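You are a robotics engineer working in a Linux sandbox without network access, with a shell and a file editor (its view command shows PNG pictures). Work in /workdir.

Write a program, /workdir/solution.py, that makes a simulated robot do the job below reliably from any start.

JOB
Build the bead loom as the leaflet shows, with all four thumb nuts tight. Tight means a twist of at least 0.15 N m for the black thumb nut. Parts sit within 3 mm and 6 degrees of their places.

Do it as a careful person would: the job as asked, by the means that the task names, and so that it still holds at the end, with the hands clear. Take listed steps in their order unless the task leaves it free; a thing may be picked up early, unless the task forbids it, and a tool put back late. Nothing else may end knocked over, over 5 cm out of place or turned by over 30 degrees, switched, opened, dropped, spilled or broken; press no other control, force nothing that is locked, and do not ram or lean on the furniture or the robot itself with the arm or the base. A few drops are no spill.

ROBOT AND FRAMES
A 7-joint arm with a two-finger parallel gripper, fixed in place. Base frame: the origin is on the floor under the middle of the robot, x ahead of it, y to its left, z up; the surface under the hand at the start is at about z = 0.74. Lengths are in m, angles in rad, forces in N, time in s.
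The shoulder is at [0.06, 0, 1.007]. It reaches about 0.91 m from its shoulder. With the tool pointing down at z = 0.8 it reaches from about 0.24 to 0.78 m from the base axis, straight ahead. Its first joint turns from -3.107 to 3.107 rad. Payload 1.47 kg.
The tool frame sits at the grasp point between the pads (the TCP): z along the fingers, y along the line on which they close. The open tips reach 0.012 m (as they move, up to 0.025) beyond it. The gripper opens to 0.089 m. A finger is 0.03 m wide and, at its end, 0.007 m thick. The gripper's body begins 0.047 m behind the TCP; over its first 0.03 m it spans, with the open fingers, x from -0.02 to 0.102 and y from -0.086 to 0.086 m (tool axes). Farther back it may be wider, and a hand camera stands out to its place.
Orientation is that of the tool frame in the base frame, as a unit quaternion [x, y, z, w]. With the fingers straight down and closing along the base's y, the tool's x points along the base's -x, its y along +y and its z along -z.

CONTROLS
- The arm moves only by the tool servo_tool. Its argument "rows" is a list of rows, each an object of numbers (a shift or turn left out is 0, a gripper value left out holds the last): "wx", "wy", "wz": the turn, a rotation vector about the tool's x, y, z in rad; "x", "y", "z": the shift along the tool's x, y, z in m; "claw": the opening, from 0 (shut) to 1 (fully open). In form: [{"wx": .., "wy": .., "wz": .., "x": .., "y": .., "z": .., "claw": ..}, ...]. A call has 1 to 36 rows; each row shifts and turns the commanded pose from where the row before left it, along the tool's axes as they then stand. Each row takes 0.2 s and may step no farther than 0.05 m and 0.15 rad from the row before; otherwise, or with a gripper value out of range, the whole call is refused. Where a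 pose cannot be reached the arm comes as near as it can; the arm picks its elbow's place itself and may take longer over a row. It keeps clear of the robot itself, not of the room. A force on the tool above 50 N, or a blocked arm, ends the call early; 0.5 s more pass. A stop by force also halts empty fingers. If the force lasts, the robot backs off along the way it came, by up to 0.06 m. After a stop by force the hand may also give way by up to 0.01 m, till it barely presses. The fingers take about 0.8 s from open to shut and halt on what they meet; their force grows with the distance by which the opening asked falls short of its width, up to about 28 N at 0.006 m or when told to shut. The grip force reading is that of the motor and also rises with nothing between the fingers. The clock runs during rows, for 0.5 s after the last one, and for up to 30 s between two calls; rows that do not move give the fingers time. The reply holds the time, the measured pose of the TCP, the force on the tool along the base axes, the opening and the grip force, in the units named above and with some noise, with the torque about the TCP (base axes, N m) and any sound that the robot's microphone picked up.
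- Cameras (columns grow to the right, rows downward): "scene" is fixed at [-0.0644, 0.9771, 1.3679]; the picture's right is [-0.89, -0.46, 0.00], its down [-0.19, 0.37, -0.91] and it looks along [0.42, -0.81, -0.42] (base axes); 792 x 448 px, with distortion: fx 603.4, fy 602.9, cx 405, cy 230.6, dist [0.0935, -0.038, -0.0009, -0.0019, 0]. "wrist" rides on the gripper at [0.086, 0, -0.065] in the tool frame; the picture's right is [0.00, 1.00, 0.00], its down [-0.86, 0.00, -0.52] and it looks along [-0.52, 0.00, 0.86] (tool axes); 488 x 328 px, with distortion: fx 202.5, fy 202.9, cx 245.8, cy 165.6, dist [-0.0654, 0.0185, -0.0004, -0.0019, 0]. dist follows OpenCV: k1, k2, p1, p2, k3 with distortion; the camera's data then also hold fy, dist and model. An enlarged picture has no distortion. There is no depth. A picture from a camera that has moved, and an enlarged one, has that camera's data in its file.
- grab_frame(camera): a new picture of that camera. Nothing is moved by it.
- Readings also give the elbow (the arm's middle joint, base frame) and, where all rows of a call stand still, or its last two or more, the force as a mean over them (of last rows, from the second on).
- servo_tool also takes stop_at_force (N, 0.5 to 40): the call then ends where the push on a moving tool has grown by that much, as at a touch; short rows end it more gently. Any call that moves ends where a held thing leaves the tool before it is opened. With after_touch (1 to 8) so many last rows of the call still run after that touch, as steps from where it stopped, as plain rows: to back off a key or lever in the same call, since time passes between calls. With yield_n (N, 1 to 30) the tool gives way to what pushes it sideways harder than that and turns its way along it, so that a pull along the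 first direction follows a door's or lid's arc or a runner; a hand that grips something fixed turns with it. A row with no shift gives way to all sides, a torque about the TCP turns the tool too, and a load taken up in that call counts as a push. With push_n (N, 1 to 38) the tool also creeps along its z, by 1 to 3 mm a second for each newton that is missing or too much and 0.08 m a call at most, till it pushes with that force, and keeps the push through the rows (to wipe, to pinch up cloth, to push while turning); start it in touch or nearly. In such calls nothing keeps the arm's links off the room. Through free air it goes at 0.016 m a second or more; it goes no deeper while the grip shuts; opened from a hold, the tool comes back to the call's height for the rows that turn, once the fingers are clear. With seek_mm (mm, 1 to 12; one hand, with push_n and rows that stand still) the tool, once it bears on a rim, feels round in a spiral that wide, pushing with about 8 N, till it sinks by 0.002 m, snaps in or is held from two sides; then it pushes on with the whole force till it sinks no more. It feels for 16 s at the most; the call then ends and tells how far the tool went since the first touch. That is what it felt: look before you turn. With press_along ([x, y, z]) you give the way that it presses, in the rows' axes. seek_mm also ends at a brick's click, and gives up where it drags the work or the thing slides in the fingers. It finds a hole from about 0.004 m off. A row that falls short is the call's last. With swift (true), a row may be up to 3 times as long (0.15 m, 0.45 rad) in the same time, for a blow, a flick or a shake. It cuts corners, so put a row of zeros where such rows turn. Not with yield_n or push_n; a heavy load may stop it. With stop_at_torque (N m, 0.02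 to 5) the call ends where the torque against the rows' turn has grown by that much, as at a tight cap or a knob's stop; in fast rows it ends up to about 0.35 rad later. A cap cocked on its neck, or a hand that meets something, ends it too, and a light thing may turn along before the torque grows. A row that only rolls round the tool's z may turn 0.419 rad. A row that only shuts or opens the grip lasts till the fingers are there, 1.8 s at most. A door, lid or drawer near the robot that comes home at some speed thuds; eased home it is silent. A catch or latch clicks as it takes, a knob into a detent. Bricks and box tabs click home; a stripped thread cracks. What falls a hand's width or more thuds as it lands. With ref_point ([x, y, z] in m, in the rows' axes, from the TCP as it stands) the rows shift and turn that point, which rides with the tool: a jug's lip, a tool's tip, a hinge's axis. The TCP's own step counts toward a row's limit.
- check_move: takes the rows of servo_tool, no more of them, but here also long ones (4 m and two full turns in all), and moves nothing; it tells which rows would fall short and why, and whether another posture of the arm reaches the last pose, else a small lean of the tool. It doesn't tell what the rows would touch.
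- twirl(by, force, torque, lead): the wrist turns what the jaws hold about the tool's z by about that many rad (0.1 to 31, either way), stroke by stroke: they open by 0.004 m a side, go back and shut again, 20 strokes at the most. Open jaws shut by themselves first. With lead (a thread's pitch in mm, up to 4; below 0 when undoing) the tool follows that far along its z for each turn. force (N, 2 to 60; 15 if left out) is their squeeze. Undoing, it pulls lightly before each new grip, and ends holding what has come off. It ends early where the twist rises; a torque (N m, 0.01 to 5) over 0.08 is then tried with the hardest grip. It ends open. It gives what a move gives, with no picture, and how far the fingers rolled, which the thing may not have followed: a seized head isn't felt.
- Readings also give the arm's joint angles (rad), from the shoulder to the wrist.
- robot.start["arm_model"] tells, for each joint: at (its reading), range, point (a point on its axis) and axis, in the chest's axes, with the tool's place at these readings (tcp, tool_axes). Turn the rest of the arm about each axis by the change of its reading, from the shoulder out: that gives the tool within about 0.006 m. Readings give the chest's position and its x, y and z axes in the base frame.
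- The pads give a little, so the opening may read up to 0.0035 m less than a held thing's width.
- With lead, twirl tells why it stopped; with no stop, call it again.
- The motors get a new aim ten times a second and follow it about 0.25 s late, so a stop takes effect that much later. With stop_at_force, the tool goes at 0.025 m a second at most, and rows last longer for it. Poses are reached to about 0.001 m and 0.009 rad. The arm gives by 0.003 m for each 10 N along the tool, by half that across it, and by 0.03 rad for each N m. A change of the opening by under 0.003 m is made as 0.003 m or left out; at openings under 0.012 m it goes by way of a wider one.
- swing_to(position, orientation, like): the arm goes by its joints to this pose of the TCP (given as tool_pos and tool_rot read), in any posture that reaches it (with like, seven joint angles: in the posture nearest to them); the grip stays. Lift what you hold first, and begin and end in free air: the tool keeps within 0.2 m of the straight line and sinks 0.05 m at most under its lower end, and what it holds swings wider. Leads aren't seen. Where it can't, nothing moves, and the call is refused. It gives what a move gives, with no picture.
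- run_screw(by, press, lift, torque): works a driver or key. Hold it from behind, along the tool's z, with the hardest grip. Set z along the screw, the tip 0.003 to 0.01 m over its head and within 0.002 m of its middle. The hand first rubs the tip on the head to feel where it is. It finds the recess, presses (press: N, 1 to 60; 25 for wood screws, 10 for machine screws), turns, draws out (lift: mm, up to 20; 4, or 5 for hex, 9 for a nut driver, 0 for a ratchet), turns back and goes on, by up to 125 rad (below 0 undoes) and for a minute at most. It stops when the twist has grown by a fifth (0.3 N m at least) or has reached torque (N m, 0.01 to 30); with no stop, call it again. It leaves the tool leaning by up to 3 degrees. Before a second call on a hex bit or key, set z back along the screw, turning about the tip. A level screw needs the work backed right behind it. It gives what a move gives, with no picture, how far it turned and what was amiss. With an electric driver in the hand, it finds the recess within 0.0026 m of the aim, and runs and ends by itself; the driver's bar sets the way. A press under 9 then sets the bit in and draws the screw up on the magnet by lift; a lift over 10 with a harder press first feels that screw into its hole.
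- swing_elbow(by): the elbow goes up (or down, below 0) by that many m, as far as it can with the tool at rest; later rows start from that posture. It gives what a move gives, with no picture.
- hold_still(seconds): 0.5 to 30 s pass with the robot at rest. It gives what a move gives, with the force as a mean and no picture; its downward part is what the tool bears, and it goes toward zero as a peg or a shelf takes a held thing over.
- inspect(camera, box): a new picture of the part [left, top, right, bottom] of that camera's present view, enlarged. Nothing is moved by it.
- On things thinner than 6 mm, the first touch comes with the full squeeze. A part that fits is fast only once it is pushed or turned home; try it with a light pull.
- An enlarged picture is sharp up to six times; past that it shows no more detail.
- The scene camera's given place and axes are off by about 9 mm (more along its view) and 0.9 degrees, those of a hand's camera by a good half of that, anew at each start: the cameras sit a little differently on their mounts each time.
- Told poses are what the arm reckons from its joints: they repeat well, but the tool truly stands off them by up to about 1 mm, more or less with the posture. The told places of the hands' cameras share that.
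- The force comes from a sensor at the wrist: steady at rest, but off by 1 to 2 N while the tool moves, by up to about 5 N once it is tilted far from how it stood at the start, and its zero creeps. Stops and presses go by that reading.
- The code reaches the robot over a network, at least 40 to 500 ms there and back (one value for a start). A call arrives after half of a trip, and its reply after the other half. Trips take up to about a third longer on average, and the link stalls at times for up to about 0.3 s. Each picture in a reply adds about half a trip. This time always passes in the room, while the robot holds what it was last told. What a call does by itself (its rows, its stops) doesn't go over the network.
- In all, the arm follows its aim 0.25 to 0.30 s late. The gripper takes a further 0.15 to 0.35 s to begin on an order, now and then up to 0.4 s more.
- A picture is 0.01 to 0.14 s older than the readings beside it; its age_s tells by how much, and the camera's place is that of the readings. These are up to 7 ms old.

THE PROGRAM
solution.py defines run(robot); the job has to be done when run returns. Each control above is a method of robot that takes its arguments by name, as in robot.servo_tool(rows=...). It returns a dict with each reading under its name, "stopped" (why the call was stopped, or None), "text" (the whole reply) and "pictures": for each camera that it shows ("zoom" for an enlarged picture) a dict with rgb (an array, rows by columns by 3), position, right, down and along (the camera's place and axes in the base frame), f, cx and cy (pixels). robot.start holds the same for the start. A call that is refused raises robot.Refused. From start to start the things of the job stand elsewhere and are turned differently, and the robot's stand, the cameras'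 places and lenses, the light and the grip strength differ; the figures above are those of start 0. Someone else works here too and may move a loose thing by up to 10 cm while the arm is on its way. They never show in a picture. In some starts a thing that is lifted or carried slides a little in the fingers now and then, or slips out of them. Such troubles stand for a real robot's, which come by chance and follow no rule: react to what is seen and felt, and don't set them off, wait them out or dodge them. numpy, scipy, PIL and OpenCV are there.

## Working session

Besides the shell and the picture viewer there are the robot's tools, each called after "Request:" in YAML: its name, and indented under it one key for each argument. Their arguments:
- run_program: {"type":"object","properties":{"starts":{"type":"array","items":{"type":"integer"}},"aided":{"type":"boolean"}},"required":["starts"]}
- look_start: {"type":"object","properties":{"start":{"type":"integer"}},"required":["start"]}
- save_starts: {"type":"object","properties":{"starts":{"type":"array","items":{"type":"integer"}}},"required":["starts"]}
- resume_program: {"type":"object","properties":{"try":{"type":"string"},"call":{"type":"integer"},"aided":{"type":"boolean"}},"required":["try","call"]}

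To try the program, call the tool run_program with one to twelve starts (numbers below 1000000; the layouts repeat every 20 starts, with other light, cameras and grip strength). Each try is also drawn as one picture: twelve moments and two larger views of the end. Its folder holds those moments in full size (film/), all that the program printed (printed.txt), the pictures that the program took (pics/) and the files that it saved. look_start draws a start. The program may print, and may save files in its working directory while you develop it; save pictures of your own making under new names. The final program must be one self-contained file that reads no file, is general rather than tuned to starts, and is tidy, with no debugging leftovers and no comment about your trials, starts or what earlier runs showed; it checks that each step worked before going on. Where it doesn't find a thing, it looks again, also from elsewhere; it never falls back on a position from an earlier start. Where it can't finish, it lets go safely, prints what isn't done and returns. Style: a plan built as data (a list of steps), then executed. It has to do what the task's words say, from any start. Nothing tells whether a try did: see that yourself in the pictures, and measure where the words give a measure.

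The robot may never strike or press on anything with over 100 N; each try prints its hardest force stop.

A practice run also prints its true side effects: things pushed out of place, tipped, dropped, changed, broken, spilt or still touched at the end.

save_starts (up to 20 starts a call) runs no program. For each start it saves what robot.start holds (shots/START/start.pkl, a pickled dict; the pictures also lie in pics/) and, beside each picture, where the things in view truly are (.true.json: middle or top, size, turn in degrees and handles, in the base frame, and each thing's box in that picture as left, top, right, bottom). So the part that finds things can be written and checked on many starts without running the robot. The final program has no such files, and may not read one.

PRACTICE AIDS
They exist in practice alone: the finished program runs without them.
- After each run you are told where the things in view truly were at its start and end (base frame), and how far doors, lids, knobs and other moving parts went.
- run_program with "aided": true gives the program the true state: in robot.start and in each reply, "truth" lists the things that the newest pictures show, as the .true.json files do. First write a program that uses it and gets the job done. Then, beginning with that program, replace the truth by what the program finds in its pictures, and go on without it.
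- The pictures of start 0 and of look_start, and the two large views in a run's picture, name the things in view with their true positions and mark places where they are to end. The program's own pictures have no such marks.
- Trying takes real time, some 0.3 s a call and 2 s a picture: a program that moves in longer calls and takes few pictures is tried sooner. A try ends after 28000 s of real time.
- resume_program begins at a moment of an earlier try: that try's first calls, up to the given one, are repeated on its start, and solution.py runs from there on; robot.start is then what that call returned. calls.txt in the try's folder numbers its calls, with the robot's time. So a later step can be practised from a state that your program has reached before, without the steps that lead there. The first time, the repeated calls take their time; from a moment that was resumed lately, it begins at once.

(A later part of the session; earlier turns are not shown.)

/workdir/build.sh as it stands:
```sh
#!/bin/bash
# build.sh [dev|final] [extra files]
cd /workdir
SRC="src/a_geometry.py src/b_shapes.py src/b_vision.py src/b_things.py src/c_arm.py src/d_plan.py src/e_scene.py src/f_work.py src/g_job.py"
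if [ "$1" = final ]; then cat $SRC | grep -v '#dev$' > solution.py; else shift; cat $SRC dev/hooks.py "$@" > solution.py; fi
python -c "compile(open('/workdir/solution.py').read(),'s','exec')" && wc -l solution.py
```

View /workdir/runs/022_start164/film.png

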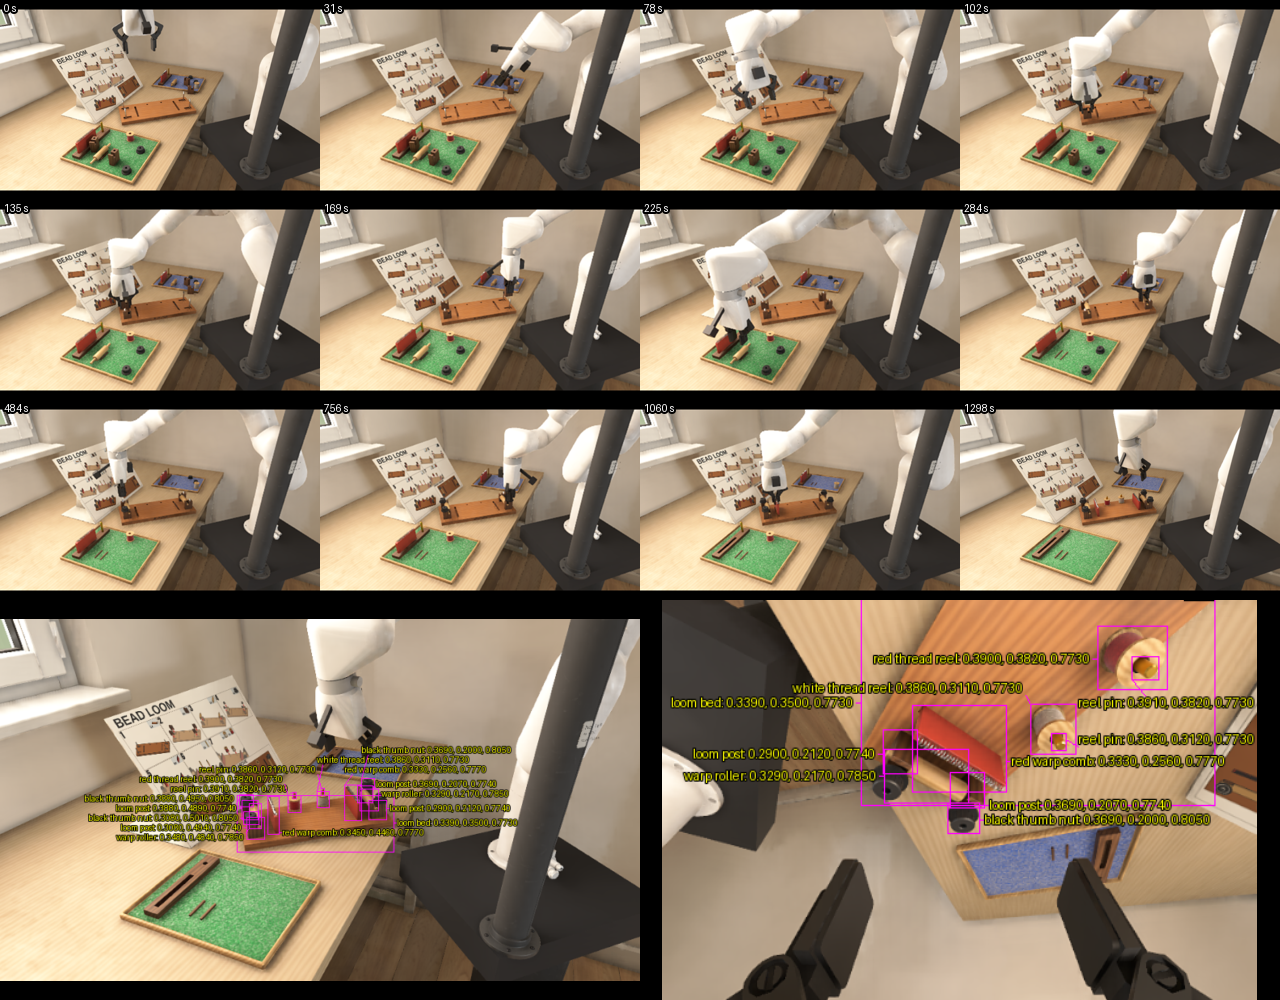

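```bash
cd /workdir && for d in runs/022_start*; do echo "$d torque-stops: $(grep -c 'rose to the torque' $d/log.txt)  heights: $(grep 'rose to the torque' $d/log.txt | awk '{print $3}' | tr '\n' ' ')"; done; ls runs/022_start164 | head -20; ls runs/022_start164/film; tail -3 runs/022_start164/printed.txt; ls dev/sum.py && sed -n 1,40p dev/sum.py
```

```text
runs/022_start150 torque-stops: 4  heights: -2.9 -2.7 -0.1 0.2 
runs/022_start151 torque-stops: 4  heights: 0.4 0.3 -3.4 -3.6 
runs/022_start152 torque-stops: 4  heights: 0.4 -1.4 -2.8 -0.3 
runs/022_start153 torque-stops: 4  heights: 0.0 0.7 -0.2 -3.3 
runs/022_start154 torque-stops: 4  heights: -3.4 -2.5 -0.1 -0.3 
runs/022_start155 torque-stops: 4  heights: -0.3 0.0 -0.2 -0.1 
runs/022_start157 torque-stops: 4  heights: -0.8 -2.5 -2.5 -2.3 
runs/022_start159 torque-stops: 4  heights: -0.1 0.1 0.2 0.2 
runs/022_start164 torque-stops: 4  heights: -1.7 -1.5 -1.7 -0.3 
runs/022_start166 torque-stops: 4  heights: 0.2 -0.2 -2.7 -1.3 
runs/022_start167 torque-stops: 4  heights: 0.1 -2.2 -0.3 0.0 
runs/022_start168 torque-stops: 4  heights: -2.3 -2.2 -3.4 -3.1 
calls.txt
film
film.png
log.txt
pics
printed.txt
s00077.pkl
s00110.pkl
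s00142.pkl
s00189.pkl
s00218.pkl
s00257.pkl
s00289.pkl
s00464.pkl
s00667.pkl
s00842.pkl
s01032.pkl
s01076.pkl
s01086.pkl
s01118.pkl
00_0s.png
01_31s.png
02_78s.png
03_102s.png
04_135s.png
05_169s.png
06_225s.png
07_284s.png
08_484s.png
09_756s.png
10_1060s.png
11_1298s.png
The loom is built.
dev/sum.py
import sys,glob,re
for d in sorted(glob.glob(f'/workdir/runs/{sys.argv[1]}_*'),key=lambda d:int(d.split('start')[1])):
    if len(sys.argv)>2 and d.split('start')[1] not in sys.argv[2:]: continue
    L=open(d+'/log.txt').read().split('\n');step='';last=None
    print('####',d.split('/')[-1],open(d+'/printed.txt').read().strip()[-250:].replace('\n',' | ').replace('thumb nut ','nut'))
    out=[]
    for l in L:
        if l.startswith('=='): step=l[3:]
        l=l.replace('stopped in row','row').replace('; the commanded pose is now the measured one','').replace('thumb nut','nut')
        if 'seek' in l: t='seek'+l.split()[2]
        elif 'MISHAP' in l: t='#'+l[:3]+' '+re.sub(r'\[.*','',l.split('MISHAP')[1]).strip().replace('the ','')[:60]
        elif 'move' in l and 'rest' in l and ' rest 0 0' not in l: t='%s>%s'%(l.split()[4],'seat' if 'True' in l else l.split()[5])
        elif 'suspect' in l: t='s%s'%l.split()[-1][:4]
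        elif re.search('STOP',l) and 'left the tool' not in l: t=l[4:90]
        elif re.search('gone|regrip|no viewp|DROP|claim|tug|tangled|doubts|UNFIN',l): t=' '.join(l.split()[1:3 if 'gone' in l or 'doubts' in l else 2])
        elif 'END' in l: t=l[4:14]
        else: continue
        if step!=last: out.append('\n   '+step+':');last=step
        out.append(t+',')
    print(' '.join(out)[1:])
```

```bash
cd /workdir && cat src/e_scene.py
```

```text
# ---------------------------------------------------------------- what stands where

ON_TABLE = (0.01, 0.01, 0.8 * MM, 0.003, 0.003, 0.1)
NUDGED = (3 * MM, 3 * MM, 0.4 * MM, 0.002, 0.002, 0.02)
IN_PLACE = (0.5 * MM, 0.5 * MM, 0.4 * MM, 0.003, 0.003, 0.01)
AS_SEEN = (5 * MM, 5 * MM, 0.5 * MM, 0.003, 0.003, 0.2)
LEANING = (5 * MM, 5 * MM, 4 * MM, 0.15, 0.15, 0.2)
LIKELY = 0.18


def best_of(scored):
    return max(scored, key=lambda entry: entry[0])


def best_scan(kind, stances, spots, views, step):
    clues = [Clues(view, kind) for view in views]
    return best_of(scan(clues, stances, spot, step) for spot in spots)


def turned(T, angles):
    """T moved to the origin and turned about the vertical by each angle."""
    return [flat(0, 0, 0, angle) @ pose(turn=T[:3, :3]) for angle in angles]


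def nearest_views(views, point, count):
    seeing = [view for view in views if view.shows(np.array([point, point + 0.015 * Z])).all()]
    return sorted(seeing, key=lambda view: norm(view.eye - point) / view.focal)[:count]


def nearest_clues(clues, point, count):
    views = nearest_views([clue.view for clue in clues], point, count)
    return [clue for clue in clues if clue.view in views]


def redness(reel, views, others):
    """How red the views show a reel's thread."""
    thread = reel.skin[abs(reel.shape.skin[:, 2] - reel.shape.middle[2]) < 9 * MM]
    return np.percentile(np.concatenate([view.hues_at(thread, [reel, *others])[:, 0] for view in views] + [[0.0]]), 85)


def misfit(part, seat):
    """How far a part is from the nearest of its equal poses at the seat: aside, above and turned."""
    nearest = min((seat @ turn for turn in part.kind.turns), key=lambda T: norm(part.pose[:3, :3] - T[:3, :3]))
    shift = part.middle - apply(nearest, part.shape.middle)
    spins = len(part.shape.rods) > 0
    angle = norm(turn_between(part.pose[:3, 2], nearest[:3, 2]) if spins else rotvec(inv(nearest) @ part.pose))
    return norm(shift[:2]), shift[2], angle


class Scene:
    """The bed, the fixtures and the parts, as last seen."""

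    def __init__(self):
        self.bed = self.leaflet = None
        self.trays, self.parts = [], []
        self.mount, self.cast = np.eye(4), 0.0

    def things(self, *apart_from):
        return [thing for thing in (self.bed, self.leaflet, *self.trays, *self.parts) if thing not in apart_from]

    def around(self, point, *apart_from):
        return [t for t in self.things(*apart_from) if norm((t.middle - point)[:2]) < t.shape.radius + 0.1]

    def loose(self, kind=None):
        return [part for part in self.parts if kind in (part.kind, None) and part.step is None]

    def fitted(self):
        return [part for part in self.parts if part.step]

    def open_steps(self):
        return [step for step in PLAN if all(part.step is not step for part in self.parts)]

    def lacking(self):
        """The kinds of which not every part is accounted for."""
        return [kind for kind in KINDS
                if sum(part.kind is kind for part in self.parts) < sum(step.kind is kind for step in PLAN)]

    def forget(self, part):
        self.parts = [other for other in self.parts if other is not part]

    def reopen(self, step):
        self.parts = [part for part in self.parts if part.step is not step]

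    def seat(self, step):
        return self.bed.pose @ step.seat

    def move(self, fixture, T):
        """Notes a new pose of a tray, or of the bed with the parts that are fitted to it."""
        for part in self.fitted() if fixture is self.bed else ():
            part.pose = T @ inv(fixture.pose) @ part.pose
        fixture.pose = T

    def on_floor(self, point):
        """The place under this point on the table, a tray's felt, a holder or the bed."""
        height = 0.0
        for thing in (self.bed, *self.trays):
            x, y, _ = apply(inv(thing.pose), point)
            for (x0, x1), (y0, y1), (_, top) in thing.shape.blocks:
                if x0 < x < x1 and y0 < y < y1 and min(x1 - x0, y1 - y0) > 0.02:
                    height = max(height, top)
        return np.r_[point[:2], self.bed.pose[2, 3] + height]

    def floored(self, kind, T):
        """The pose T of a part, raised or lowered onto the floor under it."""
        return shifted(T, (self.on_floor(T[:3, 3])[2] - apply(T, kind.shape.skin)[:, 2].min()) * Z)

    def rests_level(self, part):
        """Whether the part rests squarely on a floor or in a hole."""
        square = misfit(part, part.kind.levelled(part.pose))[2] < 0.03
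        return square and part.skin[:, 2].min() < self.on_floor(part.middle)[2] + 3.5 * MM

    def in_berth(self, part):
        berths = [tray.pose @ part.kind.berth for tray in self.trays if part.kind.berth is not None]
        return any(norm(misfit(part, berth)[:2]) < 4 * MM for berth in berths)

    def strays(self):
        """The loose parts that lie on the bed or reach over it."""
        back, half = inv(self.bed.pose), BED.shape.blocks[0, :2, 1]
        return [part for part in self.loose() if np.all(abs(apply(back, part.skin)[:, :2]) < half, axis=1).any()]

    def frame(self):
        """Midway between the trays, with x away from the robot."""
        a, b = (tray.pose[:3, 3] for tray in self.trays)
        away = np.cross(Z, b - a)
        away *= np.sign(away @ (a + b))
        return flat(*(a + b) / 2, np.arctan2(away[1], away[0]))

    def area(self, spacing, beyond=0.0):
        """Spots all over the trays and the table between them, and so far beyond."""
        frame, width = self.frame(), norm((self.trays[0].pose - self.trays[1].pose)[:3, 3]) / 2 + 0.11 + beyond
        spots = frame[:3, 3] + grid(0.7, spacing)
        x, y, _ = apply(inv(frame), spots).T
        return spots[(x > -0.19) & (x < 0.19 + beyond) & (abs(y) < width)]

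    def free_spots(self, part):
        """Places to set a part down, the roomiest and nearest first; the bare table is not for what may roll."""
        back, lowest = inv(self.frame()), self.bed.pose[2, 3] + (MM if len(part.shape.rods) else -MM)
        spots = [spot for spot in map(self.on_floor, self.area(0.02))
                 if spot[2] > lowest and apply(back, spot)[0] > -0.11]
        room = np.full(len(spots), np.inf)
        for thing in self.things(part):
            skin = thing.skin[::3]
            for i, spot in enumerate(spots):
                room[i] = np.linalg.norm(skin[skin[:, 2] > spot[2] + 2 * MM] - spot, axis=1).min(initial=room[i])
        feet = [min(self.on_floor(spot + offset)[2] for offset in grid(0.03, 0.03)) > spot[2] - MM for spot in spots]
        chosen = []
        for i in np.argsort(abs(np.linalg.norm(np.array(spots)[:, :2], axis=1) - 0.5) / 5 - np.minimum(room, 0.09)):
            if feet[i] and room[i] > 0.035 and all(norm(spots[i] - spot) > 0.1 for spot in chosen):
                chosen.append(spots[i])
        return chosen

    # ------------------------------------------------------------ the fixtures

    def sketch(self, view):
        """Finds the bed, the trays and the leaflet roughly in one wide view; tells whether all were clear."""
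        spots = [spot + TABLE * Z for spot in grid(1.0, 0.12) if 0.25 < norm(spot) < 0.85 and spot[0] > -0.2]
        score, T = best_scan(BED, BED.stances(0.007), spots, [view], 0.01)
        self.bed, scores = Thing(BED, T), [score - 0.15]
        spots = [spot for spot in spots if 0.15 < norm(spot - T[:3, 3]) < 0.5]
        found = [best_scan(kind, kind.stances(0.014), spots, [view], 0.01) for kind in TRAYS]
        self.trays = [Thing(kind, T) for kind, (_, T) in zip(TRAYS, found)]
        behind = self.frame() @ pose(0.2 * X, np.pi / 6 * Y)
        found.append(best_scan(LEAFLET, turned(behind, np.arange(-7, 8) * 0.04), behind[:3, 3] + grid(0.08, 0.08),
                               [view], 0.007))
        self.leaflet = Thing(LEAFLET, found[-1][1])
        note("sketch", np.array(scores + [score for score, _ in found]))  #dev
        return min(scores + [score for score, _ in found]) > 0.2

    def refine(self, thing, views, steps):
        """Homes in on a large thing in finer and finer steps; returns the share of its edges that were found."""
        for step in steps:
            angles = np.arange(-4, 5) * 1.5 * step / thing.shape.radius
            _, thing.pose = best_scan(thing.kind, turned(thing.pose, angles), [thing.pose[:3, 3]], views, step)
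        guesses = [shifted(thing.pose, offset) for offset in grid(4 * MM, 4 * MM)]
        thing.pose, share = best_fit(thing.shape, guesses, views, (0.01, 0.01, 1e-4, 1e-3, 1e-3, 0.03), enough=0.7)
        return share

    def calibrate(self, views):
        """Fits the fixtures and the hand camera's place and colour cast to the views; tells whether it could."""
        best = 0.0, None, None
        for guess in grid(0.02, 0.02):
            for view in views:
                view.camera = view.told @ pose(turn=guess)
            bed = Thing(BED, self.bed.pose)
            self.refine(bed, nearest_views(views, bed.middle, 4), (0.012, 0.003))
            T, share = fit(BED.shape, bed.pose, views, ON_TABLE, reaches=(14, 10, 8, 5, 3, 2, 2), calibrate=True)
            best = max(best, (share, T, inv(views[0].told) @ views[0].camera), key=lambda entry: entry[0])
            if share > 0.75:
                break
        share, T, self.mount = best
        note("calibrated", share)  #dev
        if share < 0.55:
            return False
        for view in views:
            view.camera = view.told @ self.mount
        top = apply(T, grid(0.06, 0.01) + BED_TOP * Z)
        self.cast = np.median(np.vstack([view.hues_at(top) for view in views]), axis=0) - BED.hues[0]
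        for view in views:
            view.cast = self.cast
        holes = Shape(holes=BED.shape.holes / MM, rods=[(0, 0, 0, 1, 1)])
        T = max((T, T @ flat(0, 0, 0, np.pi)), key=lambda T: fit(holes, T, views, [1e-6] * 6, reaches=(3,))[1])
        for thing in (self.leaflet, *self.trays):
            thing.pose = shifted(thing.pose, T[:3, 3] - self.bed.pose[:3, 3])
        self.bed.pose = T
        self.refine(self.leaflet, views, (0.008, 0.003))
        return all(self.place_tray(tray, nearest_views(views, tray.middle, 3)) for tray in self.trays)

    def place_tray(self, tray, views):
        """Fits a tray, with its holder at the end that shows no felt; tells whether it could."""
        def felt(T):
            top = apply(T, [(0.09, y, 0.017) for y in np.linspace(-0.08, 0.08, 17)])
            tints = [view.tint(tray.kind)[view.pixels(top[view.shows(top)])] for view in views]
            return np.mean(np.concatenate([*tints, [0.5]]))

        _, T = best_scan(tray.kind, tray.kind.stances(4 * MM), tray.pose[:3, 3] + grid(0.048, 0.048), views, 4 * MM)
        tray.pose = min(T, T @ flat(0, 0, 0, np.pi), key=felt)
        share = self.refine(tray, views, (2 * MM,))
        note("tray", share, felt(T), felt(T @ flat(0, 0, 0, np.pi)))  #dev
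        return share > 0.45

    def track(self, fixture, views, near, touched=True):
        """Follows the bed or a tray, which slide when touched, in close views round a point; tells whether it could."""
        pivot = pose(near)
        guesses = [pose(near + shift, yaw * Z) @ inv(pivot) @ fixture.pose
                   for yaw in (0, -0.04, 0.04) for shift in grid(6 * MM, 6 * MM)]
        T, share = best_fit(fixture.shape, guesses if touched else guesses[:1], views, NUDGED, self.parts, pivot, 0.72)
        note("  ", fixture.kind.name, "%.2f" % share, (apply(T @ inv(fixture.pose), near) - near) / MM, np.degrees(rotvec(T @ inv(fixture.pose))))  #dev
        if share > 0.55:
            self.move(fixture, T)
        return share > 0.55

    def track_round(self, views, point, touched=True):
        """Follows the bed or the trays that are under a point or next to it."""
        near = self.on_floor(point)
        for fixture in (self.bed, *self.trays):
            if fixture.shape.gap(apply(inv(fixture.pose), [near]))[0] < 0.02:
                self.track(fixture, views, near, touched and fixture is self.bed)

    def relocate(self, fixture, views):
        """Measures the bed or a tray anew, and seeks it if it has been moved; tells whether it was found."""
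        kind, was = fixture.kind, fixture.pose
        T, share = fit(kind.shape, was, views, ON_TABLE, self.parts)
        if share < 0.62:
            stances = turned(was, np.arange(-12, 13) * 0.05)
            sought = Thing(kind, best_scan(kind, stances, was[:3, 3] + grid(0.084, 0.084), views, 0.007)[1])
            self.refine(sought, views, (0.002,))
            riders = [Thing(part.kind, sought.pose @ inv(was) @ part.pose) for part in self.fitted() if kind is BED]
            T, share = max((T, share), fit(kind.shape, sought.pose, views, ON_TABLE, riders), key=lambda pair: pair[1])
        note("  relocate", kind.name, "%.2f" % share, (T - was)[:3, 3] / MM, np.degrees(rotvec(T @ inv(was))))  #dev
        if share > 0.5:
            self.move(fixture, T)
        return share > 0.5

    def relocate_all(self, views):
        """Measures the bed anew, and the trays that are well in view."""
        self.relocate(self.bed, views)
        for tray in self.trays:
            close = nearest_views(views, tray.middle, 3)
            if len(close) > 1:
                self.relocate(tray, close)

    # ------------------------------------------------------------ the parts

    def clues(self, kind, views, *apart_from):
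        known = self.things(*apart_from)
        covers = [thing for thing in known if thing.kind in (kind, LEAFLET)]
        return [Clues(view, kind, covers, [thing for thing in known if thing not in covers]) for view in views]

    def examine(self, clues, T, spread, bias=0.0, part=None):
        """Fits a part near T, or a twin that is better by the bias; returns how sure that is, and the part."""
        kind = clues[0].kind
        middle = apply(T, kind.shape.middle)
        close, others = nearest_clues(clues, middle, 4), self.around(middle, part)
        if not close:
            return 0.0, Thing(kind, T)
        T, share = refit(kind, T, [clue.view for clue in close], spread, others, kind.twins, bias)
        seen = Thing(kind, T)
        if kind is REEL:
            seen.redness = redness(seen, [clue.view for clue in clues], others)
        return share * likeness(close, T)[0], seen

    def follow_part(self, part, views):
        """Measures a loose part anew, within about a centimetre of where it was; returns how sure that is."""
        spread = AS_SEEN if self.rests_level(part) else LEANING
        clues = self.clues(part.kind, nearest_views(views, part.middle, 3), part)
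        bias = np.inf if len(part.shape.coils) else 0.08
        score, seen = self.examine(clues, part.pose, np.divide(spread, 3), bias, part)
        if self.in_berth(part):
            score += LIKELY / 2
        else:
            _, T = scan(clues, turned(part.pose, np.arange(-3, 4) * 0.1), part.pose[:3, 3], 1.5 * MM)
            moved, found = self.examine(clues, T, spread, bias, part)
            if moved > score + 0.06:
                score, seen = moved, found
        if score > LIKELY:
            part.pose = seen.pose
        return score

    def drop_missing(self, views, area):
        """Forgets the loose parts in the area that the views don't bear out."""
        for part in self.loose():
            within = np.linalg.norm((area - part.middle)[:, :2], axis=1).min(initial=1.0) < 0.01
            if within and len(nearest_views(views, part.middle, 2)) == 2 and self.follow_part(part, views) < LIKELY:
                note("gone", part.kind.name, part.middle)  #dev
                self.forget(part)

    def adopt(self, found, least):
        """Adds the missing parts among those found, the surest first."""
        for score, part in sorted(found, key=lambda entry: -entry[0]):
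            inside = apply(part.pose, part.shape.core)
            taken = any(np.mean(other.shape.gap(apply(inv(other.pose), inside)) < -MM) > 0.15 for other in self.parts)
            if score > least and not taken and part.kind in self.lacking():
                note("  adopt", part.kind.name, score, part.middle * 1000, "up", part.pose[2, :3], "red", part.redness)  #dev
                self.parts.append(part)

    def floors(self, spot):
        """The places on the floors round a spot, one for each height that they have."""
        heights = {round(z / (3 * MM)): z for _, _, z in map(self.on_floor, spot + grid(0.018, 0.009))}
        return [np.r_[spot[:2], z] for z in heights.values()]

    def find_laid_out(self, views):
        """Finds the parts that stand ready on the floors and in their berths."""
        found = []
        for kind in KINDS:
            clues, stances = self.clues(kind, views), kind.stances(3 * MM)
            if kind.berth is not None:
                berths = [self.examine(clues, tray.pose @ kind.berth, IN_PLACE, np.inf) for tray in self.trays]
                found += [(score + LIKELY / 2, part) for score, part in berths]
                continue
            for spot in hot_spots(clues, self.area(0.008) + 0.02 * Z, 40):
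                close = nearest_clues(clues, spot, 2)
                if not close:
                    continue
                score, T = best_of(scan(close, stances, floor, 3 * MM) for floor in self.floors(spot))
                twins = [twin for twin in [np.eye(4), *kind.twins] if twin[2, 2] > 0 and score > 0.3]
                found += [self.examine(clues, self.floored(kind, T) @ twin, AS_SEEN, np.inf) for twin in twins]
        self.adopt(found, LIKELY)

    def guesses(self, clues, spot):
        """Poses in which a part may lie round a spot, level and leaning, each with its likeness and spread."""
        kind, level = clues[0].kind, []
        for rest in range(len(kind.rests)):
            stances, floors = kind.stances(3 * MM, rest), self.floors(spot)
            perch = spot - apply(stances[0], kind.shape.middle)
            floors += [perch] * int(perch[2] > max(floor[2] for floor in floors) + 6 * MM)
            level += [scan(clues, stances, floor, 3 * MM) for floor in floors]
        level += [(likeness(clues, T)[0], T) for T in self.niches(kind)
                  if norm((apply(T, kind.shape.middle) - spot)[:2]) < 0.03]
        level = sorted(level, key=lambda guess: -guess[0])[:4]
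        return [(*guess, AS_SEEN) for guess in level] + [(*settle(clues, T), LEANING) for _, T in level]

    def niches(self, kind):
        """The poses of a part that sticks in its berth or in an open seat, or is caught above that."""
        seats = [shifted(self.seat(step), height * MM * Z) for step in self.open_steps() if step.kind is kind
                 for height in {0, step.thread, *step.rims}]
        return seats + [tray.pose @ kind.berth for tray in self.trays if kind.berth is not None]

    def suspects(self, kind, views, area):
        """Where in the area the views seem to show a part of this kind, the likeliest first."""
        clues = self.clues(kind, views)
        points = np.vstack([area + height * Z for height in (0.008, 0.022, 0.036, 0.05, 0.07)])
        found = []
        for spot in hot_spots(clues, points, 12):
            close = nearest_clues(clues, spot, 3)
            if close:
                found.append(self.examine(clues, *best_of(self.guesses(close, spot))[1:]))
        found += [self.examine(clues, T, AS_SEEN) for T in self.niches(kind)]
        return sorted(found, key=lambda entry: -entry[0])

    def identify(self, suspect, views):
        """The surest fit of a suspected part in close views, and how sure it is; a level rest is favoured."""
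        clues = self.clues(suspect.kind, views)
        guesses = self.guesses(clues, suspect.middle) + [(0, suspect.pose, LEANING)]
        found = [(self.examine(clues, T, spread), spread) for _, T, spread in guesses]
        return best_of((score * (1.0 if spread is AS_SEEN else 0.92), part) for (score, part), spread in found)
```

```bash
cd /workdir && python dev/sum.py 022 | cut -c1-200; ls runs/022_start150/pics | tail -4; ls runs/022_start150/pics | wc -l
```

```text
#### 022_start150 The loom is built.
   post 2 126.7: seek-1.1, 
   post 3 170.0: seek-1.4, 
   post 4 214.4: seek-1.1, 
   thumb nut 1 345.9: regrip, 
   thumb nut 3 716.8: #052 nut is not in fingers, s0.55, 
   thumb nut 4 951.0: seek3.8, 
   pin 2 1298.4: seek-2.6, 
   review 1443.7: END 1467.2,
#### 022_start151 The loom is built.
   post 3 179.6: seek-0.7, 
   comb 1 1140.9: seek8.6, seek7.3, #064 comb is not in fingers, s0.58, 2>1, s0.53, 1>seat, 
   comb 2 1368.5: #083 comb has moved None 1379.1, #084 comb has moved None 1384.3, 
   review 1586.4: END 1614.8,
#### 022_start152 The loom is built.
   post 1 78.3: seek0.1, 
   thumb nut 1 292.6: seek4.7, 
   thumb nut 2 486.5: seek5.0, regrip, 
   thumb nut 3 713.0: seek5.5, 
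   thumb nut 4 892.6: regrip, 
   pin 1 1150.2: s0.23, 
   review 1339.9: review doubts, s0.33, claim, END 1386.2,
#### 022_start153 The loom is built.
   post 3 144.1: #022 post is not in fingers, s0.54, 
   roller 1 264.3: #041 roller may not be seated, s0.38, claim, 
   thumb nut 2 547.2: #058 nut is not in fingers, s0.61, 
   thumb nut 4 947.8: regrip, 
   review 1349.1: END 1372.2,
#### 022_start154 The loom is built.
   post 1 81.6: seek-2.3, 
   post 3 172.6: seek-1.1, 
   thumb nut 1 320.9: #042 nut is not in fingers, s0.58, 
   thumb nut 2 529.7: seek3.9, 
   thumb nut 3 720.9: seek5.6, 
   thumb nut 4 910.7: regrip, 
   review 1312.6: END 1331.5,
#### 022_start155 The loom is built.
   post 1 81.8: seek-0.2, 
   post 2 133.9: seek-0.8, 
   post 4 215.2: seek-0.8, 
   review 1295.5: review doubts, s0.37, claim, END 1349.4,
#### 022_start157 The loom is built.
   post 1 83.3: seek-1.2, 
   review 1228.7: review doubts, s0.32, claim, END 1277.1,
#### 022_start159 The loom is built.
   post 1 77.2: seek-0.4, 
   thumb nut 1 287.4: #042 nut is not in fingers, s0.55, regrip, 
   thumb nut 4 889.4: regrip, 
   review 1290.5: END 1306.3,
#### 022_start164 The loom is built.
   post 3 142.8: seek-0.4, 
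   thumb nut 2 464.1: seek9.9, 
   thumb nut 4 842.5: regrip, 
   comb 2 1076.5: #069 comb has moved None 1083.5, 
   pin 1 1118.2: seek-0.1, 
   review 1250.5: review doubts, s0.38, claim, END 1297.7,
#### 022_start166 The loom is built.
   post 4 196.0: #027 post is not in fingers, s0.51, 
   thumb nut 1 347.5: #049 nut is not in fingers, s0.65, 
   thumb nut 2 569.5: seek5.8, 
   thumb nut 3 759.1: seek5.5, 
   comb 1 1123.2: #076 comb is not in fingers, s0.45, 
   white reel 1358.1: #108 reel is not in fingers, s0.52, 
   review 1432.8: END 1449.6,
#### 022_start167 The loom is built.
   post 4 204.8: seek-1.4, 
   thumb nut 1 345.9: seek5.0, 
   pin 2 1226.0: seek-1.7, 
   review 1368.3: END 1393.9,
#### 022_start168 The loom is built.
   post 4 193.1: seek-0.5, 
   thumb nut 1 314.5: seek5.0, 
   thumb nut 3 678.0: regrip, 
   thumb nut 4 862.3: seek5.0, 
   pin 1 1137.3: s0.26, seek-0.5, 
   white reel 1325.8: #101 reel is not in fingers, s0.75, 
   review 1398.1: END 1416.1,
461_zoom.json
461_zoom.png
463_zoom.json
463_zoom.png
216
```

```bash
cd /workdir && for s in 152 155 157 164; do echo "--- $s"; awk '/== review/{f=1} f' runs/022_start$s/log.txt | cut -c1-150 | head -24; done; echo; grep -B6 -A6 "MISHAP" runs/022_start150/log.txt | cut -c1-170; echo; grep -B6 -A8 "MISHAP" runs/022_start168/log.txt | cut -c1-170
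```

```text
--- 152
== review 1339.9
105   relocate bed 0.93 [-0.    0.2  -0.16] [-0.03 -0.08  0.01]
105   seated 0.72 free 0.76 [ 1.46 -0.63  1.53]
108   seated 0.82 free 0.84 [0.84 0.71 0.72]
111   seated 0.69 free 0.69 [ 0.38 -0.35  0.62]
114   seated 0.69 free 0.70 [0.99 0.11 0.46]
117   seated 0.70 free 0.73 [0.27 0.19 0.32]
120   seated 0.72 free 0.72 [0.22 0.06 0.83]
123   seated 0.81 free 0.80 [ 0.68 -0.17  1.09]
126   seated 0.67 free 0.81 [0.4  6.81 2.04]
129   seated 0.71 free 0.73 [0.3  0.25 0.33]
132   seated 0.90 free 0.87 [0.46 3.22 2.45]
135 review doubts comb 2
135   relocate bed 0.81 [ 0.36 -0.09  0.22] [0.04 0.06 0.03]
135    bed 0.69 [-0.08 -0.12 -0.07] [ 0.03  0.01 -0.08]
135   suspect comb 0.259 [567.74 244.67 782.07] 0.332
138   adopt comb 0.332 [567.48 245.15 776.1 ] up [-0. -0.  1.] red 0.0
141   claim [ 0.39 -0.32  0.14]
141 END 1386.2 []
--- 155
== review 1295.5
091   relocate bed 0.91 [ 0.11  0.08 -0.56] [ 0.04 -0.03  0.01]
091   seated 0.77 free 0.66 [ 2.39  1.18 10.22]
094   seated 0.74 free 0.73 [0.25 0.14 0.16]
097   seated 0.71 free 0.72 [0.3  1.02 5.73]
100   seated 0.70 free 0.70 [0.24 0.23 0.27]
103   seated 0.83 free 0.83 [0.67 0.49 0.21]
106   seated 0.70 free 0.71 [0.32 0.56 0.4 ]
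109   seated 0.77 free 0.77 [1.26 0.64 0.33]
112   seated 0.74 free 0.73 [0.22 0.12 0.06]
115   seated 0.97 free 0.96 [ 0.16 -0.58  0.6 ]
118   seated 0.71 free 0.90 [0.57 3.51 3.26]
121 review doubts comb 2
121   relocate bed 0.85 [-0.04 -0.15 -0.1 ] [-0.01 -0.02  0.02]
121    bed 0.80 [-0.02  0.09  0.26] [-0.04 -0.05  0.05]
121   suspect comb 0.341 [ 448.74 -117.83  776.73] 0.373
124   adopt comb 0.373 [ 448.76 -117.63  776.92] up [-0. -0.  1.] red 0.0
127   claim [0.4  0.22 0.13]
127 END 1349.4 []
--- 157
== review 1228.7
091   relocate bed 0.88 [-0.35  0.09 -0.48] [0.06 0.04 0.02]
091   seated 0.77 free 0.78 [1.07 1.04 4.85]
094   seated 0.76 free 0.75 [0.45 0.78 4.53]
097   seated 0.72 free 0.72 [ 0.43 -0.63  0.6 ]
100   seated 0.70 free 0.70 [ 0.27 -0.4   0.44]
102   seated 0.70 free 0.71 [ 0.16 -0.14  0.37]
105   seated 0.73 free 0.74 [0.09 0.07 0.77]
108   seated 0.79 free 0.79 [0.71 0.29 0.65]
111   seated 0.77 free 0.78 [0.92 0.19 1.29]
114   seated 0.89 free 0.89 [ 0.52 -0.56  0.59]
117   seated 0.79 free 0.91 [0.63 3.09 2.31]
120 review doubts comb 2
120   relocate bed 0.88 [-0.09  0.06  0.03] [-0.04 -0.01  0.01]
120    bed 0.73 [0.33 0.07 0.3 ] [-0.07  0.05  0.1 ]
120   suspect comb 0.293 [ 335.96 -149.05  780.97] 0.322
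123   adopt comb 0.322 [ 336.24 -148.79  777.34] up [0. 0. 1.] red 0.0
126   claim [0.83 0.81 0.39]
126 END 1277.1 []
--- 164
== review 1250.5
094   relocate bed 0.90 [-0.16 -0.1  -0.45] [ 0.09 -0.05  0.02]
094   seated 0.77 free 0.79 [1.23 0.18 1.11]
097   seated 0.72 free 0.72 [0.12 0.21 0.78]
100   seated 0.75 free 0.74 [ 0.17 -0.03  1.66]
102   seated 0.72 free 0.73 [ 0.17 -0.06  0.4 ]
104   seated 0.71 free 0.72 [ 0.31 -0.21  0.51]
107   seated 0.79 free 0.79 [ 1.14 -0.27  0.96]
110   seated 0.89 free 0.86 [ 1.5  -1.29  5.69]
113   seated 0.78 free 0.75 [0.44 0.58 1.46]
116   seated 0.92 free 0.84 [0.45 3.82 2.56]
119   seated 0.65 free 0.83 [0.57 4.54 1.91]
122 review doubts comb 2
122   relocate bed 0.87 [0.15 0.11 0.08] [0.04 0.01 0.  ]
122    bed 0.72 [-0.04 -0.26  0.13] [-0.   -0.05  0.1 ]
122   suspect comb 0.322 [334.09 254.75 780.95] 0.389
125   adopt comb 0.389 [333.97 255.64 776.49] up [0. 0. 1.] red 0.0
128   claim [0.8  0.54 0.05]
128 END 1297.7 []

049    bed 0.77 [-2.89  0.32  0.22] [-0.01 -0.04 -0.46]
049   seated 0.75 free 0.77 [ 0.21 -0.12  0.66]
== thumb nut 3 716.8
051   move True rest 0 0 cost 1.1 0.1 0.1 width 0.024 0.038 0.032
051   seen 0.60 [ 0.22 -0.56 -0.02] polar [-0.    0.    0.02] joints [ 0.53 -0.13  0.02  2.59  0.    0.69  0.02]
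052   grip 0.0 error [ 0.42 -0.22 -0.5 ] [-0.4, 0.0, 0.0]
052   MISHAP the thumb nut is not in the fingers [0.37 0.19 0.75] 731.2
052   relocate bed 0.82 [-0.1   0.24 -0.52] [-0.13 -0.   -0.19]
052   relocate green tray 0.62 [ 0.06 -0.48 -0.83] [-0.05 -0.08 -0.02]
052    green tray 0.48 [-0.44 -1.38 -0.42] [-0.    0.04  0.2 ]
052   suspect thumb nut 0.592 [352.3  128.84 751.92] 0.554
055   adopt thumb nut 0.554 [352.56 128.73 753.2 ] up [ 0. -0.  1.] red 0.0
058   move True rest 0 0 cost 1.1 0.0 0.1 width 0.024 0.038 0.032

098    bed 0.77 [-0.23 -0.18 -0.32] [0.01 0.01 0.03]
098   seated 0.81 free 0.82 [0.5  0.25 0.08]
== white reel 1325.8
100   move True rest 0 0 cost 1.3 0.4 0.4 width 0.03 0.044 0.038
100   seen 0.70 [-0.26  0.    0.03] polar [-0.01 -0.17  0.06] joints [ 0.07  0.92 -0.01  1.07 -0.01  0.97  0.07]
101   grip 0.0 error [-0.59 -0.01 -0.53] [0.8, 0.2, 0.9]
101   MISHAP the reel is not in the fingers [0.79 0.04 0.76] 1336.3
101   relocate bed 1.00 [-1.22  0.71  0.01] [-0.   -0.    0.27]
101   relocate blue tray 0.72 [ 1.15 -1.34 -0.25] [-0.06  0.07 -0.13]
101    blue tray 0.59 [ 0.24 -0.4   0.33] [-0.06  0.08  0.05]
101   suspect reel 0.735 [727.49  45.44 759.47] 0.752
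104   adopt reel 0.752 [727.34  45.43 759.85] up [-0. -0.  1.] red 0.187
107   move True rest 0 0 cost 1.2 0.1 0.1 width 0.03 0.044 0.038
107   seen 0.83 [-0.1   0.1  -0.02] polar [-0.    0.    0.07] joints [ 0.07  0.83  0.    1.19 -0.01  1.12  0.07]
108   grip 30.4 error [-0.28 -0.27  0.61] [0.4, -0.2, 1.3]
```

```bash
cd /workdir && cat src/b_vision.py
```

```text
# ---------------------------------------------------------------- pictures

UNTOLD = 0.3


class View:
    """An undistorted picture, the camera's pose, and the things that stand between it and the room."""

    def __init__(self, picture, mount=np.eye(4), cast=0.0, screens=()):
        axes = np.array([picture["right"], picture["down"], picture["along"]]).T
        self.told = pose(picture["position"], Rotation.from_matrix(axes).as_matrix())
        self.camera = self.told @ mount
        self.focal, self.middle = picture["f"], np.array([picture["cx"], picture["cy"]])
        self.rgb, self.cast, self.screens = picture["rgb"], cast, screens
        self.size = np.array(self.rgb.shape[1::-1])
        self.image = cv2.GaussianBlur(np.sqrt(self.rgb.astype(np.float32) + 20), (0, 0), 0.8)

    @property
    def eye(self):
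        return self.camera[:3, 3]

    @property
    def hue(self):
        """Red and blue over green, as logarithms, less the camera's colour cast."""
        logs = 2 * np.log(self.image)
        return logs[..., [0, 2]] - logs[..., 1:2] - self.cast

    def tint(self, kind):
        """How well each pixel's hue suits this kind of thing (0 to 1); glare tells nothing against it."""
        red, blue = self.hue.transpose(2, 0, 1)
        nearest = np.min([(red - r) ** 2 + (blue - b) ** 2 for r, b in kind.hues], axis=0)
        return np.maximum(np.exp(-0.5 * nearest / kind.hue_spread ** 2), UNTOLD * (self.rgb[..., 1] > 240))

    @cached_property
    def edginess(self):
        """For each of eight directions, how clear an edge lies across it at each pixel (0 to 255)."""
        smooth = cv2.GaussianBlur(self.image, (0, 0), 0.7)
        dy, dx = np.gradient(smooth, axis=(0, 1)) / np.linalg.norm(smooth, axis=2, keepdims=True)
        a, b = (cv2.GaussianBlur(square.sum(2), (0, 0), 1.2) for square in (dx * dx - dy * dy, 2 * dx * dy))
        power = np.hypot(a, b) + 1e-9
        maps = (np.maximum(a * np.cos(turn) + b * np.sin(turn), 0) / power for turn in np.arange(8) * np.pi / 4)
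        return np.array([np.uint8(255 * m ** 2 * power / (power + 0.015 ** 2) + 0.5) for m in maps])

    def covered(self, things, floor):
        """Which pixels show the hand or one of these things, rather than a floor at this height."""
        columns, rows = np.meshgrid(*(np.arange(1.5, length, 4) for length in self.size))
        slopes = (np.c_[columns.ravel(), rows.ravel()] - self.middle) / self.focal
        rays = np.c_[slopes, np.ones(rows.size)] @ self.camera[:3, :3].T
        points = self.eye + rays * ((floor - self.eye[2]) / np.minimum(rays[:, 2], -0.05))[:, None]
        hidden = ~self.shows(points, things, margin=MM).reshape(rows.shape)
        return cv2.resize(hidden.astype(np.float32), tuple(self.size)) > 0.2

    def project(self, points):
        x, y, depth = self.camera[:3, :3].T @ np.reshape(points - self.eye, (-1, 3)).T
        scale = self.focal / np.maximum(depth, 1e-3)
        return np.c_[x * scale + self.middle[0], y * scale + self.middle[1]].reshape(*np.shape(points)[:-1], 2)

    def pixels(self, points):
        """The rows and columns of these points, kept within the picture."""
        pixels = self.project(points) + 0.5
        return tuple(np.clip(pixels[..., i], 0, self.size[i] - 1).astype(int) for i in (1, 0))

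    def frames(self, pixels):
        return np.all((pixels > 1) & (pixels < self.size - 2), axis=-1)

    def shows(self, points, others=(), margin=-MM):
        """Which points are in the picture and behind neither the hand nor the other things."""
        shown = self.frames(self.project(points))
        for thing, grown in [(s, 2 * MM) for s in self.screens] + [(o, margin) for o in others]:
            back = inv(thing.pose)
            shown[shown] = ~thing.shape.hides(apply(back, points[shown]), apply(back, self.eye), grown)
        return shown

    def hues_at(self, points, others=()):
        return self.hue[self.pixels(points[self.shows(points, others)])]

    def outline(self, shape, T):
        """Points on the shape's visible edges, and the edges' normals in the picture."""
        points, tangents = shape.outline(apply(inv(T), self.eye))
        points = apply(T, points)
        along = unit(self.project(points + 1e-4 * tangents @ T[:3, :3].T) - self.project(points))
        return points, np.c_[-along[:, 1], along[:, 0]]

    def match(self, shape, T, reach, others):
        """Seeks the edges within reach pixels of where the pose T puts them. Offsets are nan where there is none."""
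        points, normals = self.outline(shape, T)
        shown = self.shows(points, others)
        points, normals = points[shown], normals[shown]
        if not len(points):
            return points, normals, np.zeros(0)
        steps, along = np.arange(-reach - 2, reach + 3), np.c_[normals[:, 1], -normals[:, 0]]
        across = self.project(points)[:, None] + steps[:, None] * normals[:, None]
        profile = sum(cv2.remap(self.image, (across + side * along[:, None]).astype(np.float32), None,
                                cv2.INTER_LINEAR, borderMode=cv2.BORDER_REPLICATE) for side in (-1.5, 0, 1.5))
        slope = (np.linalg.norm(profile[:, 2:] - profile[:, :-2], axis=2)
                 / np.linalg.norm(profile, axis=2).mean(1, keepdims=True))
        before, here, after = slope[:, :-2], slope[:, 1:-1], slope[:, 2:]
        merit = (here >= before) * (here > after) * here * np.exp(-0.5 * (steps[2:-2] / (0.6 * reach)) ** 2)
        best = np.arange(len(points)), merit.argmax(1)
        offsets = steps[2:-2][best[1]] + (0.5 * (before - after) / np.minimum(before - 2 * here + after, -1e-9))[best]
        return points, normals, np.where((merit[best] > 0) & (here[best] > 0.025), offsets, np.nan)

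    def ripple(self, shape, T):
        """How strongly the brightness flickers along the shape's coils."""
        flicker = 0.0
        for (x0, x1), span, (_, top) in shape.coils:
            for x in (x0, x1):
                line = apply(T, [(x, y, top - 1.5 * MM) for y in spaced(*span, 1.3 * MM)])
                flicker = max(flicker, np.median(abs(np.diff(np.log(self.rgb[self.pixels(line)].sum(1) + 60.0), 2))))
        return flicker

    def gradients(self, points, normals):
        """How many pixels each point moves along its normal for each metre that it moves in the room."""
        local = (points - self.eye) @ self.camera[:3, :3]
        inward = -(normals * local[:, :2]).sum(1) / local[:, 2]
        return np.c_[normals, inward] * (self.focal / local[:, 2:]) @ self.camera[:3, :3].T


def fit(shape, T, views, spread, others=(), reaches=(10, 6, 4, 3, 2), pivot=None, calibrate=False):
    """Draws the pose T onto the edges in the views; returns it and the share of its edges that were found.

    spread: how far T may be off along and about the axes of the pivot (by default upright, at the shape's middle).
    With calibrate, the camera's place on its mount is fitted too, and the views are corrected.
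    """
    spread = np.r_[spread, [8 * MM] * 3 + [0.015] * 3 if calibrate else [1e-9] * 6]
    pivot = pose(apply(T, shape.middle)) if pivot is None else pivot
    axes, moved, share = pivot[:3, :3], np.zeros(12), 0.0
    for reach in reaches:
        rows, offsets = [np.zeros((0, 12))], [np.zeros(0)]
        for view in views:
            points, normals, found = view.match(shape, T, reach, others)
            pull, camera = view.gradients(points, normals), view.camera[:3, :3]
            rows.append(np.hstack([pull @ axes, np.cross(points - pivot[:3, 3], pull) @ axes,
                                   -pull @ camera, -np.cross(points - view.eye, pull) @ camera]))
            offsets.append(found)
        rows, offsets = np.vstack(rows), np.concatenate(offsets)
        found = ~np.isnan(offsets)
        if found.sum() < 12:
            return T, 0.0
        leeway = np.maximum(1.0, 0.4 * MM * np.linalg.norm(rows[found, :3], axis=1))
        rows, offsets, step = rows[found] * spread, offsets[found], np.zeros(12)
        for scale in np.array([4, 2, 1.4, 1, 1]) * max(0.6, reach / 4):
            weighted = rows.T * min(1, 40 / len(rows)) ** 0.5 / (1 + ((offsets - rows @ step) / scale) ** 2)
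            step = np.linalg.solve(weighted @ rows + np.eye(12), weighted @ offsets - moved)
        share = np.sum(abs(offsets - rows @ step) < leeway) / len(found)
        moved += step
        step *= spread
        T = pivot @ pose(step[:3], step[3:6]) @ inv(pivot) @ T
        if calibrate:
            for view in views:
                view.camera = view.camera @ pose(step[6:9], step[9:])
    return T, share


def refit(kind, T, views, spread, others, twins, bias=0.0):
    """The best fit of a part or of one of these twins, which must be better by the bias, and its share of edges."""
    def merit(found):
        return found[1] + np.mean([view.ripple(kind.shape, found[0]) for view in views]) / 2

    own, *rivals = (fit(kind.shape, T @ twin, views, spread, others, (8, 5, 3, 2)) for twin in [np.eye(4), *twins])
    return max([own] + [rival for rival in rivals if merit(rival) > merit(own) + bias], key=merit)


def best_fit(shape, guesses, views, spread, others=(), pivot=None, enough=0.8):
    """The best of the fits from these guesses; the search ends at one that is good enough."""
    best = guesses[0], 0.0
    for guess in guesses:
        best = max(best, fit(shape, guess, views, spread, others, pivot=pivot), key=lambda found: found[1])
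        if best[1] > enough:
            break
    return best


class Clues:
    """The signs of one kind of thing in a view, with nothing told where other things account for the picture.

    covers: things that hide what is behind them; grounds: things whose edges are no sign of anything else.
    """

    def __init__(self, view, kind, covers=(), grounds=()):
        self.view, self.kind = view, kind
        self.scale = view.focal * -view.camera[2, 2] / (view.eye[2] - TABLE)
        self.hidden = view.covered(covers, TABLE)
        lines = self.hidden.astype(np.uint8)
        for thing in grounds:
            points, normals = view.outline(thing.shape, thing.pose)
            shown = view.frames(view.project(points))
            scales = view.focal / np.linalg.norm(points - view.eye, axis=1)
            for pixel, (x, y), scale in zip(view.project(points)[shown], normals[shown], scales[shown]):
                ends = np.round(pixel + np.outer(ENDS, (y, -x)) * thing.shape.spacing * scale / 2).astype(int)
                cv2.line(lines, *map(tuple, ends.tolist()), 1, round(3 + 2 * MM * scale))
        novel = view.edginess * (lines == 0)
        slack = np.ones((2 * max(1, round(MM * self.scale)) + 1,) * 2)
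        self.clearest = novel.max(0)
        self.edges = np.maximum([cv2.dilate(edges, slack) for edges in novel], round(255 * UNTOLD) * lines)
        self.tint = np.where(self.hidden, UNTOLD, view.tint(kind)).astype(np.float32)

    def heat(self, points):
        """How thick edges and the right hue lie round each point, whatever the thing's pose; nan if unseen."""
        tint, radius = self.tint * ~self.hidden, 0.45 * self.kind.shape.radius * self.scale
        edges = (self.clearest / 255) ** 3 * cv2.dilate(cv2.GaussianBlur(tint, (0, 0), 1.5), np.ones((7, 7)))
        heat = cv2.GaussianBlur(edges, (0, 0), radius) ** 0.5 * cv2.GaussianBlur(tint, (0, 0), radius / 2) ** 0.2
        pixels = self.view.pixels(points)
        return np.where(self.view.frames(self.view.project(points)) & ~self.hidden[pixels], heat[pixels], np.nan)

    def signs(self, T, shifts, turns):
        """The edges at points of the outline and the tints within it (rows), for each move of the pose T (columns)."""
        view, shape = self.view, self.kind.shape
        points, normals = view.outline(shape, T)
        shown = np.flatnonzero(view.frames(view.project(points)) & ~self.hidden[view.pixels(points)])
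        if len(shown) < min(0.4 * len(points), 0.25 / shape.spacing):
            return np.full((12, len(shifts)), UNTOLD), np.full((3, len(shifts)), UNTOLD)
        shown = shown[::len(shown) // 70 + 1]
        direction = np.round(np.arctan2(normals[shown, 1], normals[shown, 0]) * 8 / np.pi).astype(int) % 8
        points = np.vstack([points[shown], apply(T, shape.core[::2])])[:, None]
        swings = 0 if turns is None else np.cross(turns, points - apply(T, shape.middle))
        rows, columns = view.pixels(points + shifts + swings)
        count = len(shown)
        edges = self.edges[direction[:, None], rows[:count], columns[:count]] / 255
        return edges, self.tint[rows[count:], columns[count:]]


def likeness(clues, T, shifts=np.zeros((1, 3)), turns=None):
    """How well the clues bear out the pose T, moved by each of the shifts and turned about its middle (0 to 1)."""
    edges, tints = map(np.vstack, zip(*(clue.signs(T, shifts, turns) for clue in clues)))
    return edges.mean(0) * (0.2 + 0.8 * np.sqrt(tints.mean(0)))


def hot_spots(clues, points, count):
    """The points round which the clues lie thickest in all views, well apart."""
    heats = np.array([clue.heat(points) for clue in clues])
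    heat = np.nansum(heats, axis=0) / (np.isfinite(heats).sum(0) + 0.5)
    spots = []
    while len(spots) < count and heat.max() > 0:
        spots.append(points[heat.argmax()])
        heat[np.linalg.norm((points - spots[-1])[:, :2], axis=1) < 0.022] = 0
    return spots


def scan(clues, stances, spot, step):
    """The likeness and the pose of the best of the stances within six steps of the spot."""
    shifts, best = grid(6 * step, step), (0.0, shifted(stances[0], spot))
    for stance in stances:
        scores = likeness(clues, shifted(stance, spot), shifts)
        if scores.max() > best[0]:
            best = scores.max(), shifted(stance, spot + shifts[scores.argmax()])
    return best


def settle(clues, T):
    """The likeness and the pose of the best fit round T, found by random moves that grow smaller."""
    moves = np.random.default_rng(0).normal(size=(7, 300, 6)) * (2 * MM, 2 * MM, 3 * MM, 0.1, 0.1, 0.06)
    for tries in moves * np.linspace(1.3, 0.25, 7)[:, None, None]:
        move = tries[np.argsort(-likeness(clues, T, tries[:, :3], tries[:, 3:]))[:6]].mean(0)
        middle = apply(T, clues[0].kind.shape.middle)
        T = pose(middle + move[:3], move[3:]) @ pose(-middle) @ T
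    return likeness(clues, T)[0], T
```

```bash
cd /workdir && ./build.sh final && awk 'length>120' solution.py | wc -l && python dev/lint.py | grep -v "attr?"; grep -nE "note\(|show\(|#dev|open\(|pickle|truth" solution.py; grep -n "#" solution.py | grep -v "# ---" | head; cp solution.py dev/final_v7.py; md5sum solution.py
```

```text
2025 solution.py
0
unused ['run']
long []
1210:    def reopen(self, step):
1991:                self.scene.reopen(step)
ee4b6a453865553b64d766564ee57808  solution.py
```

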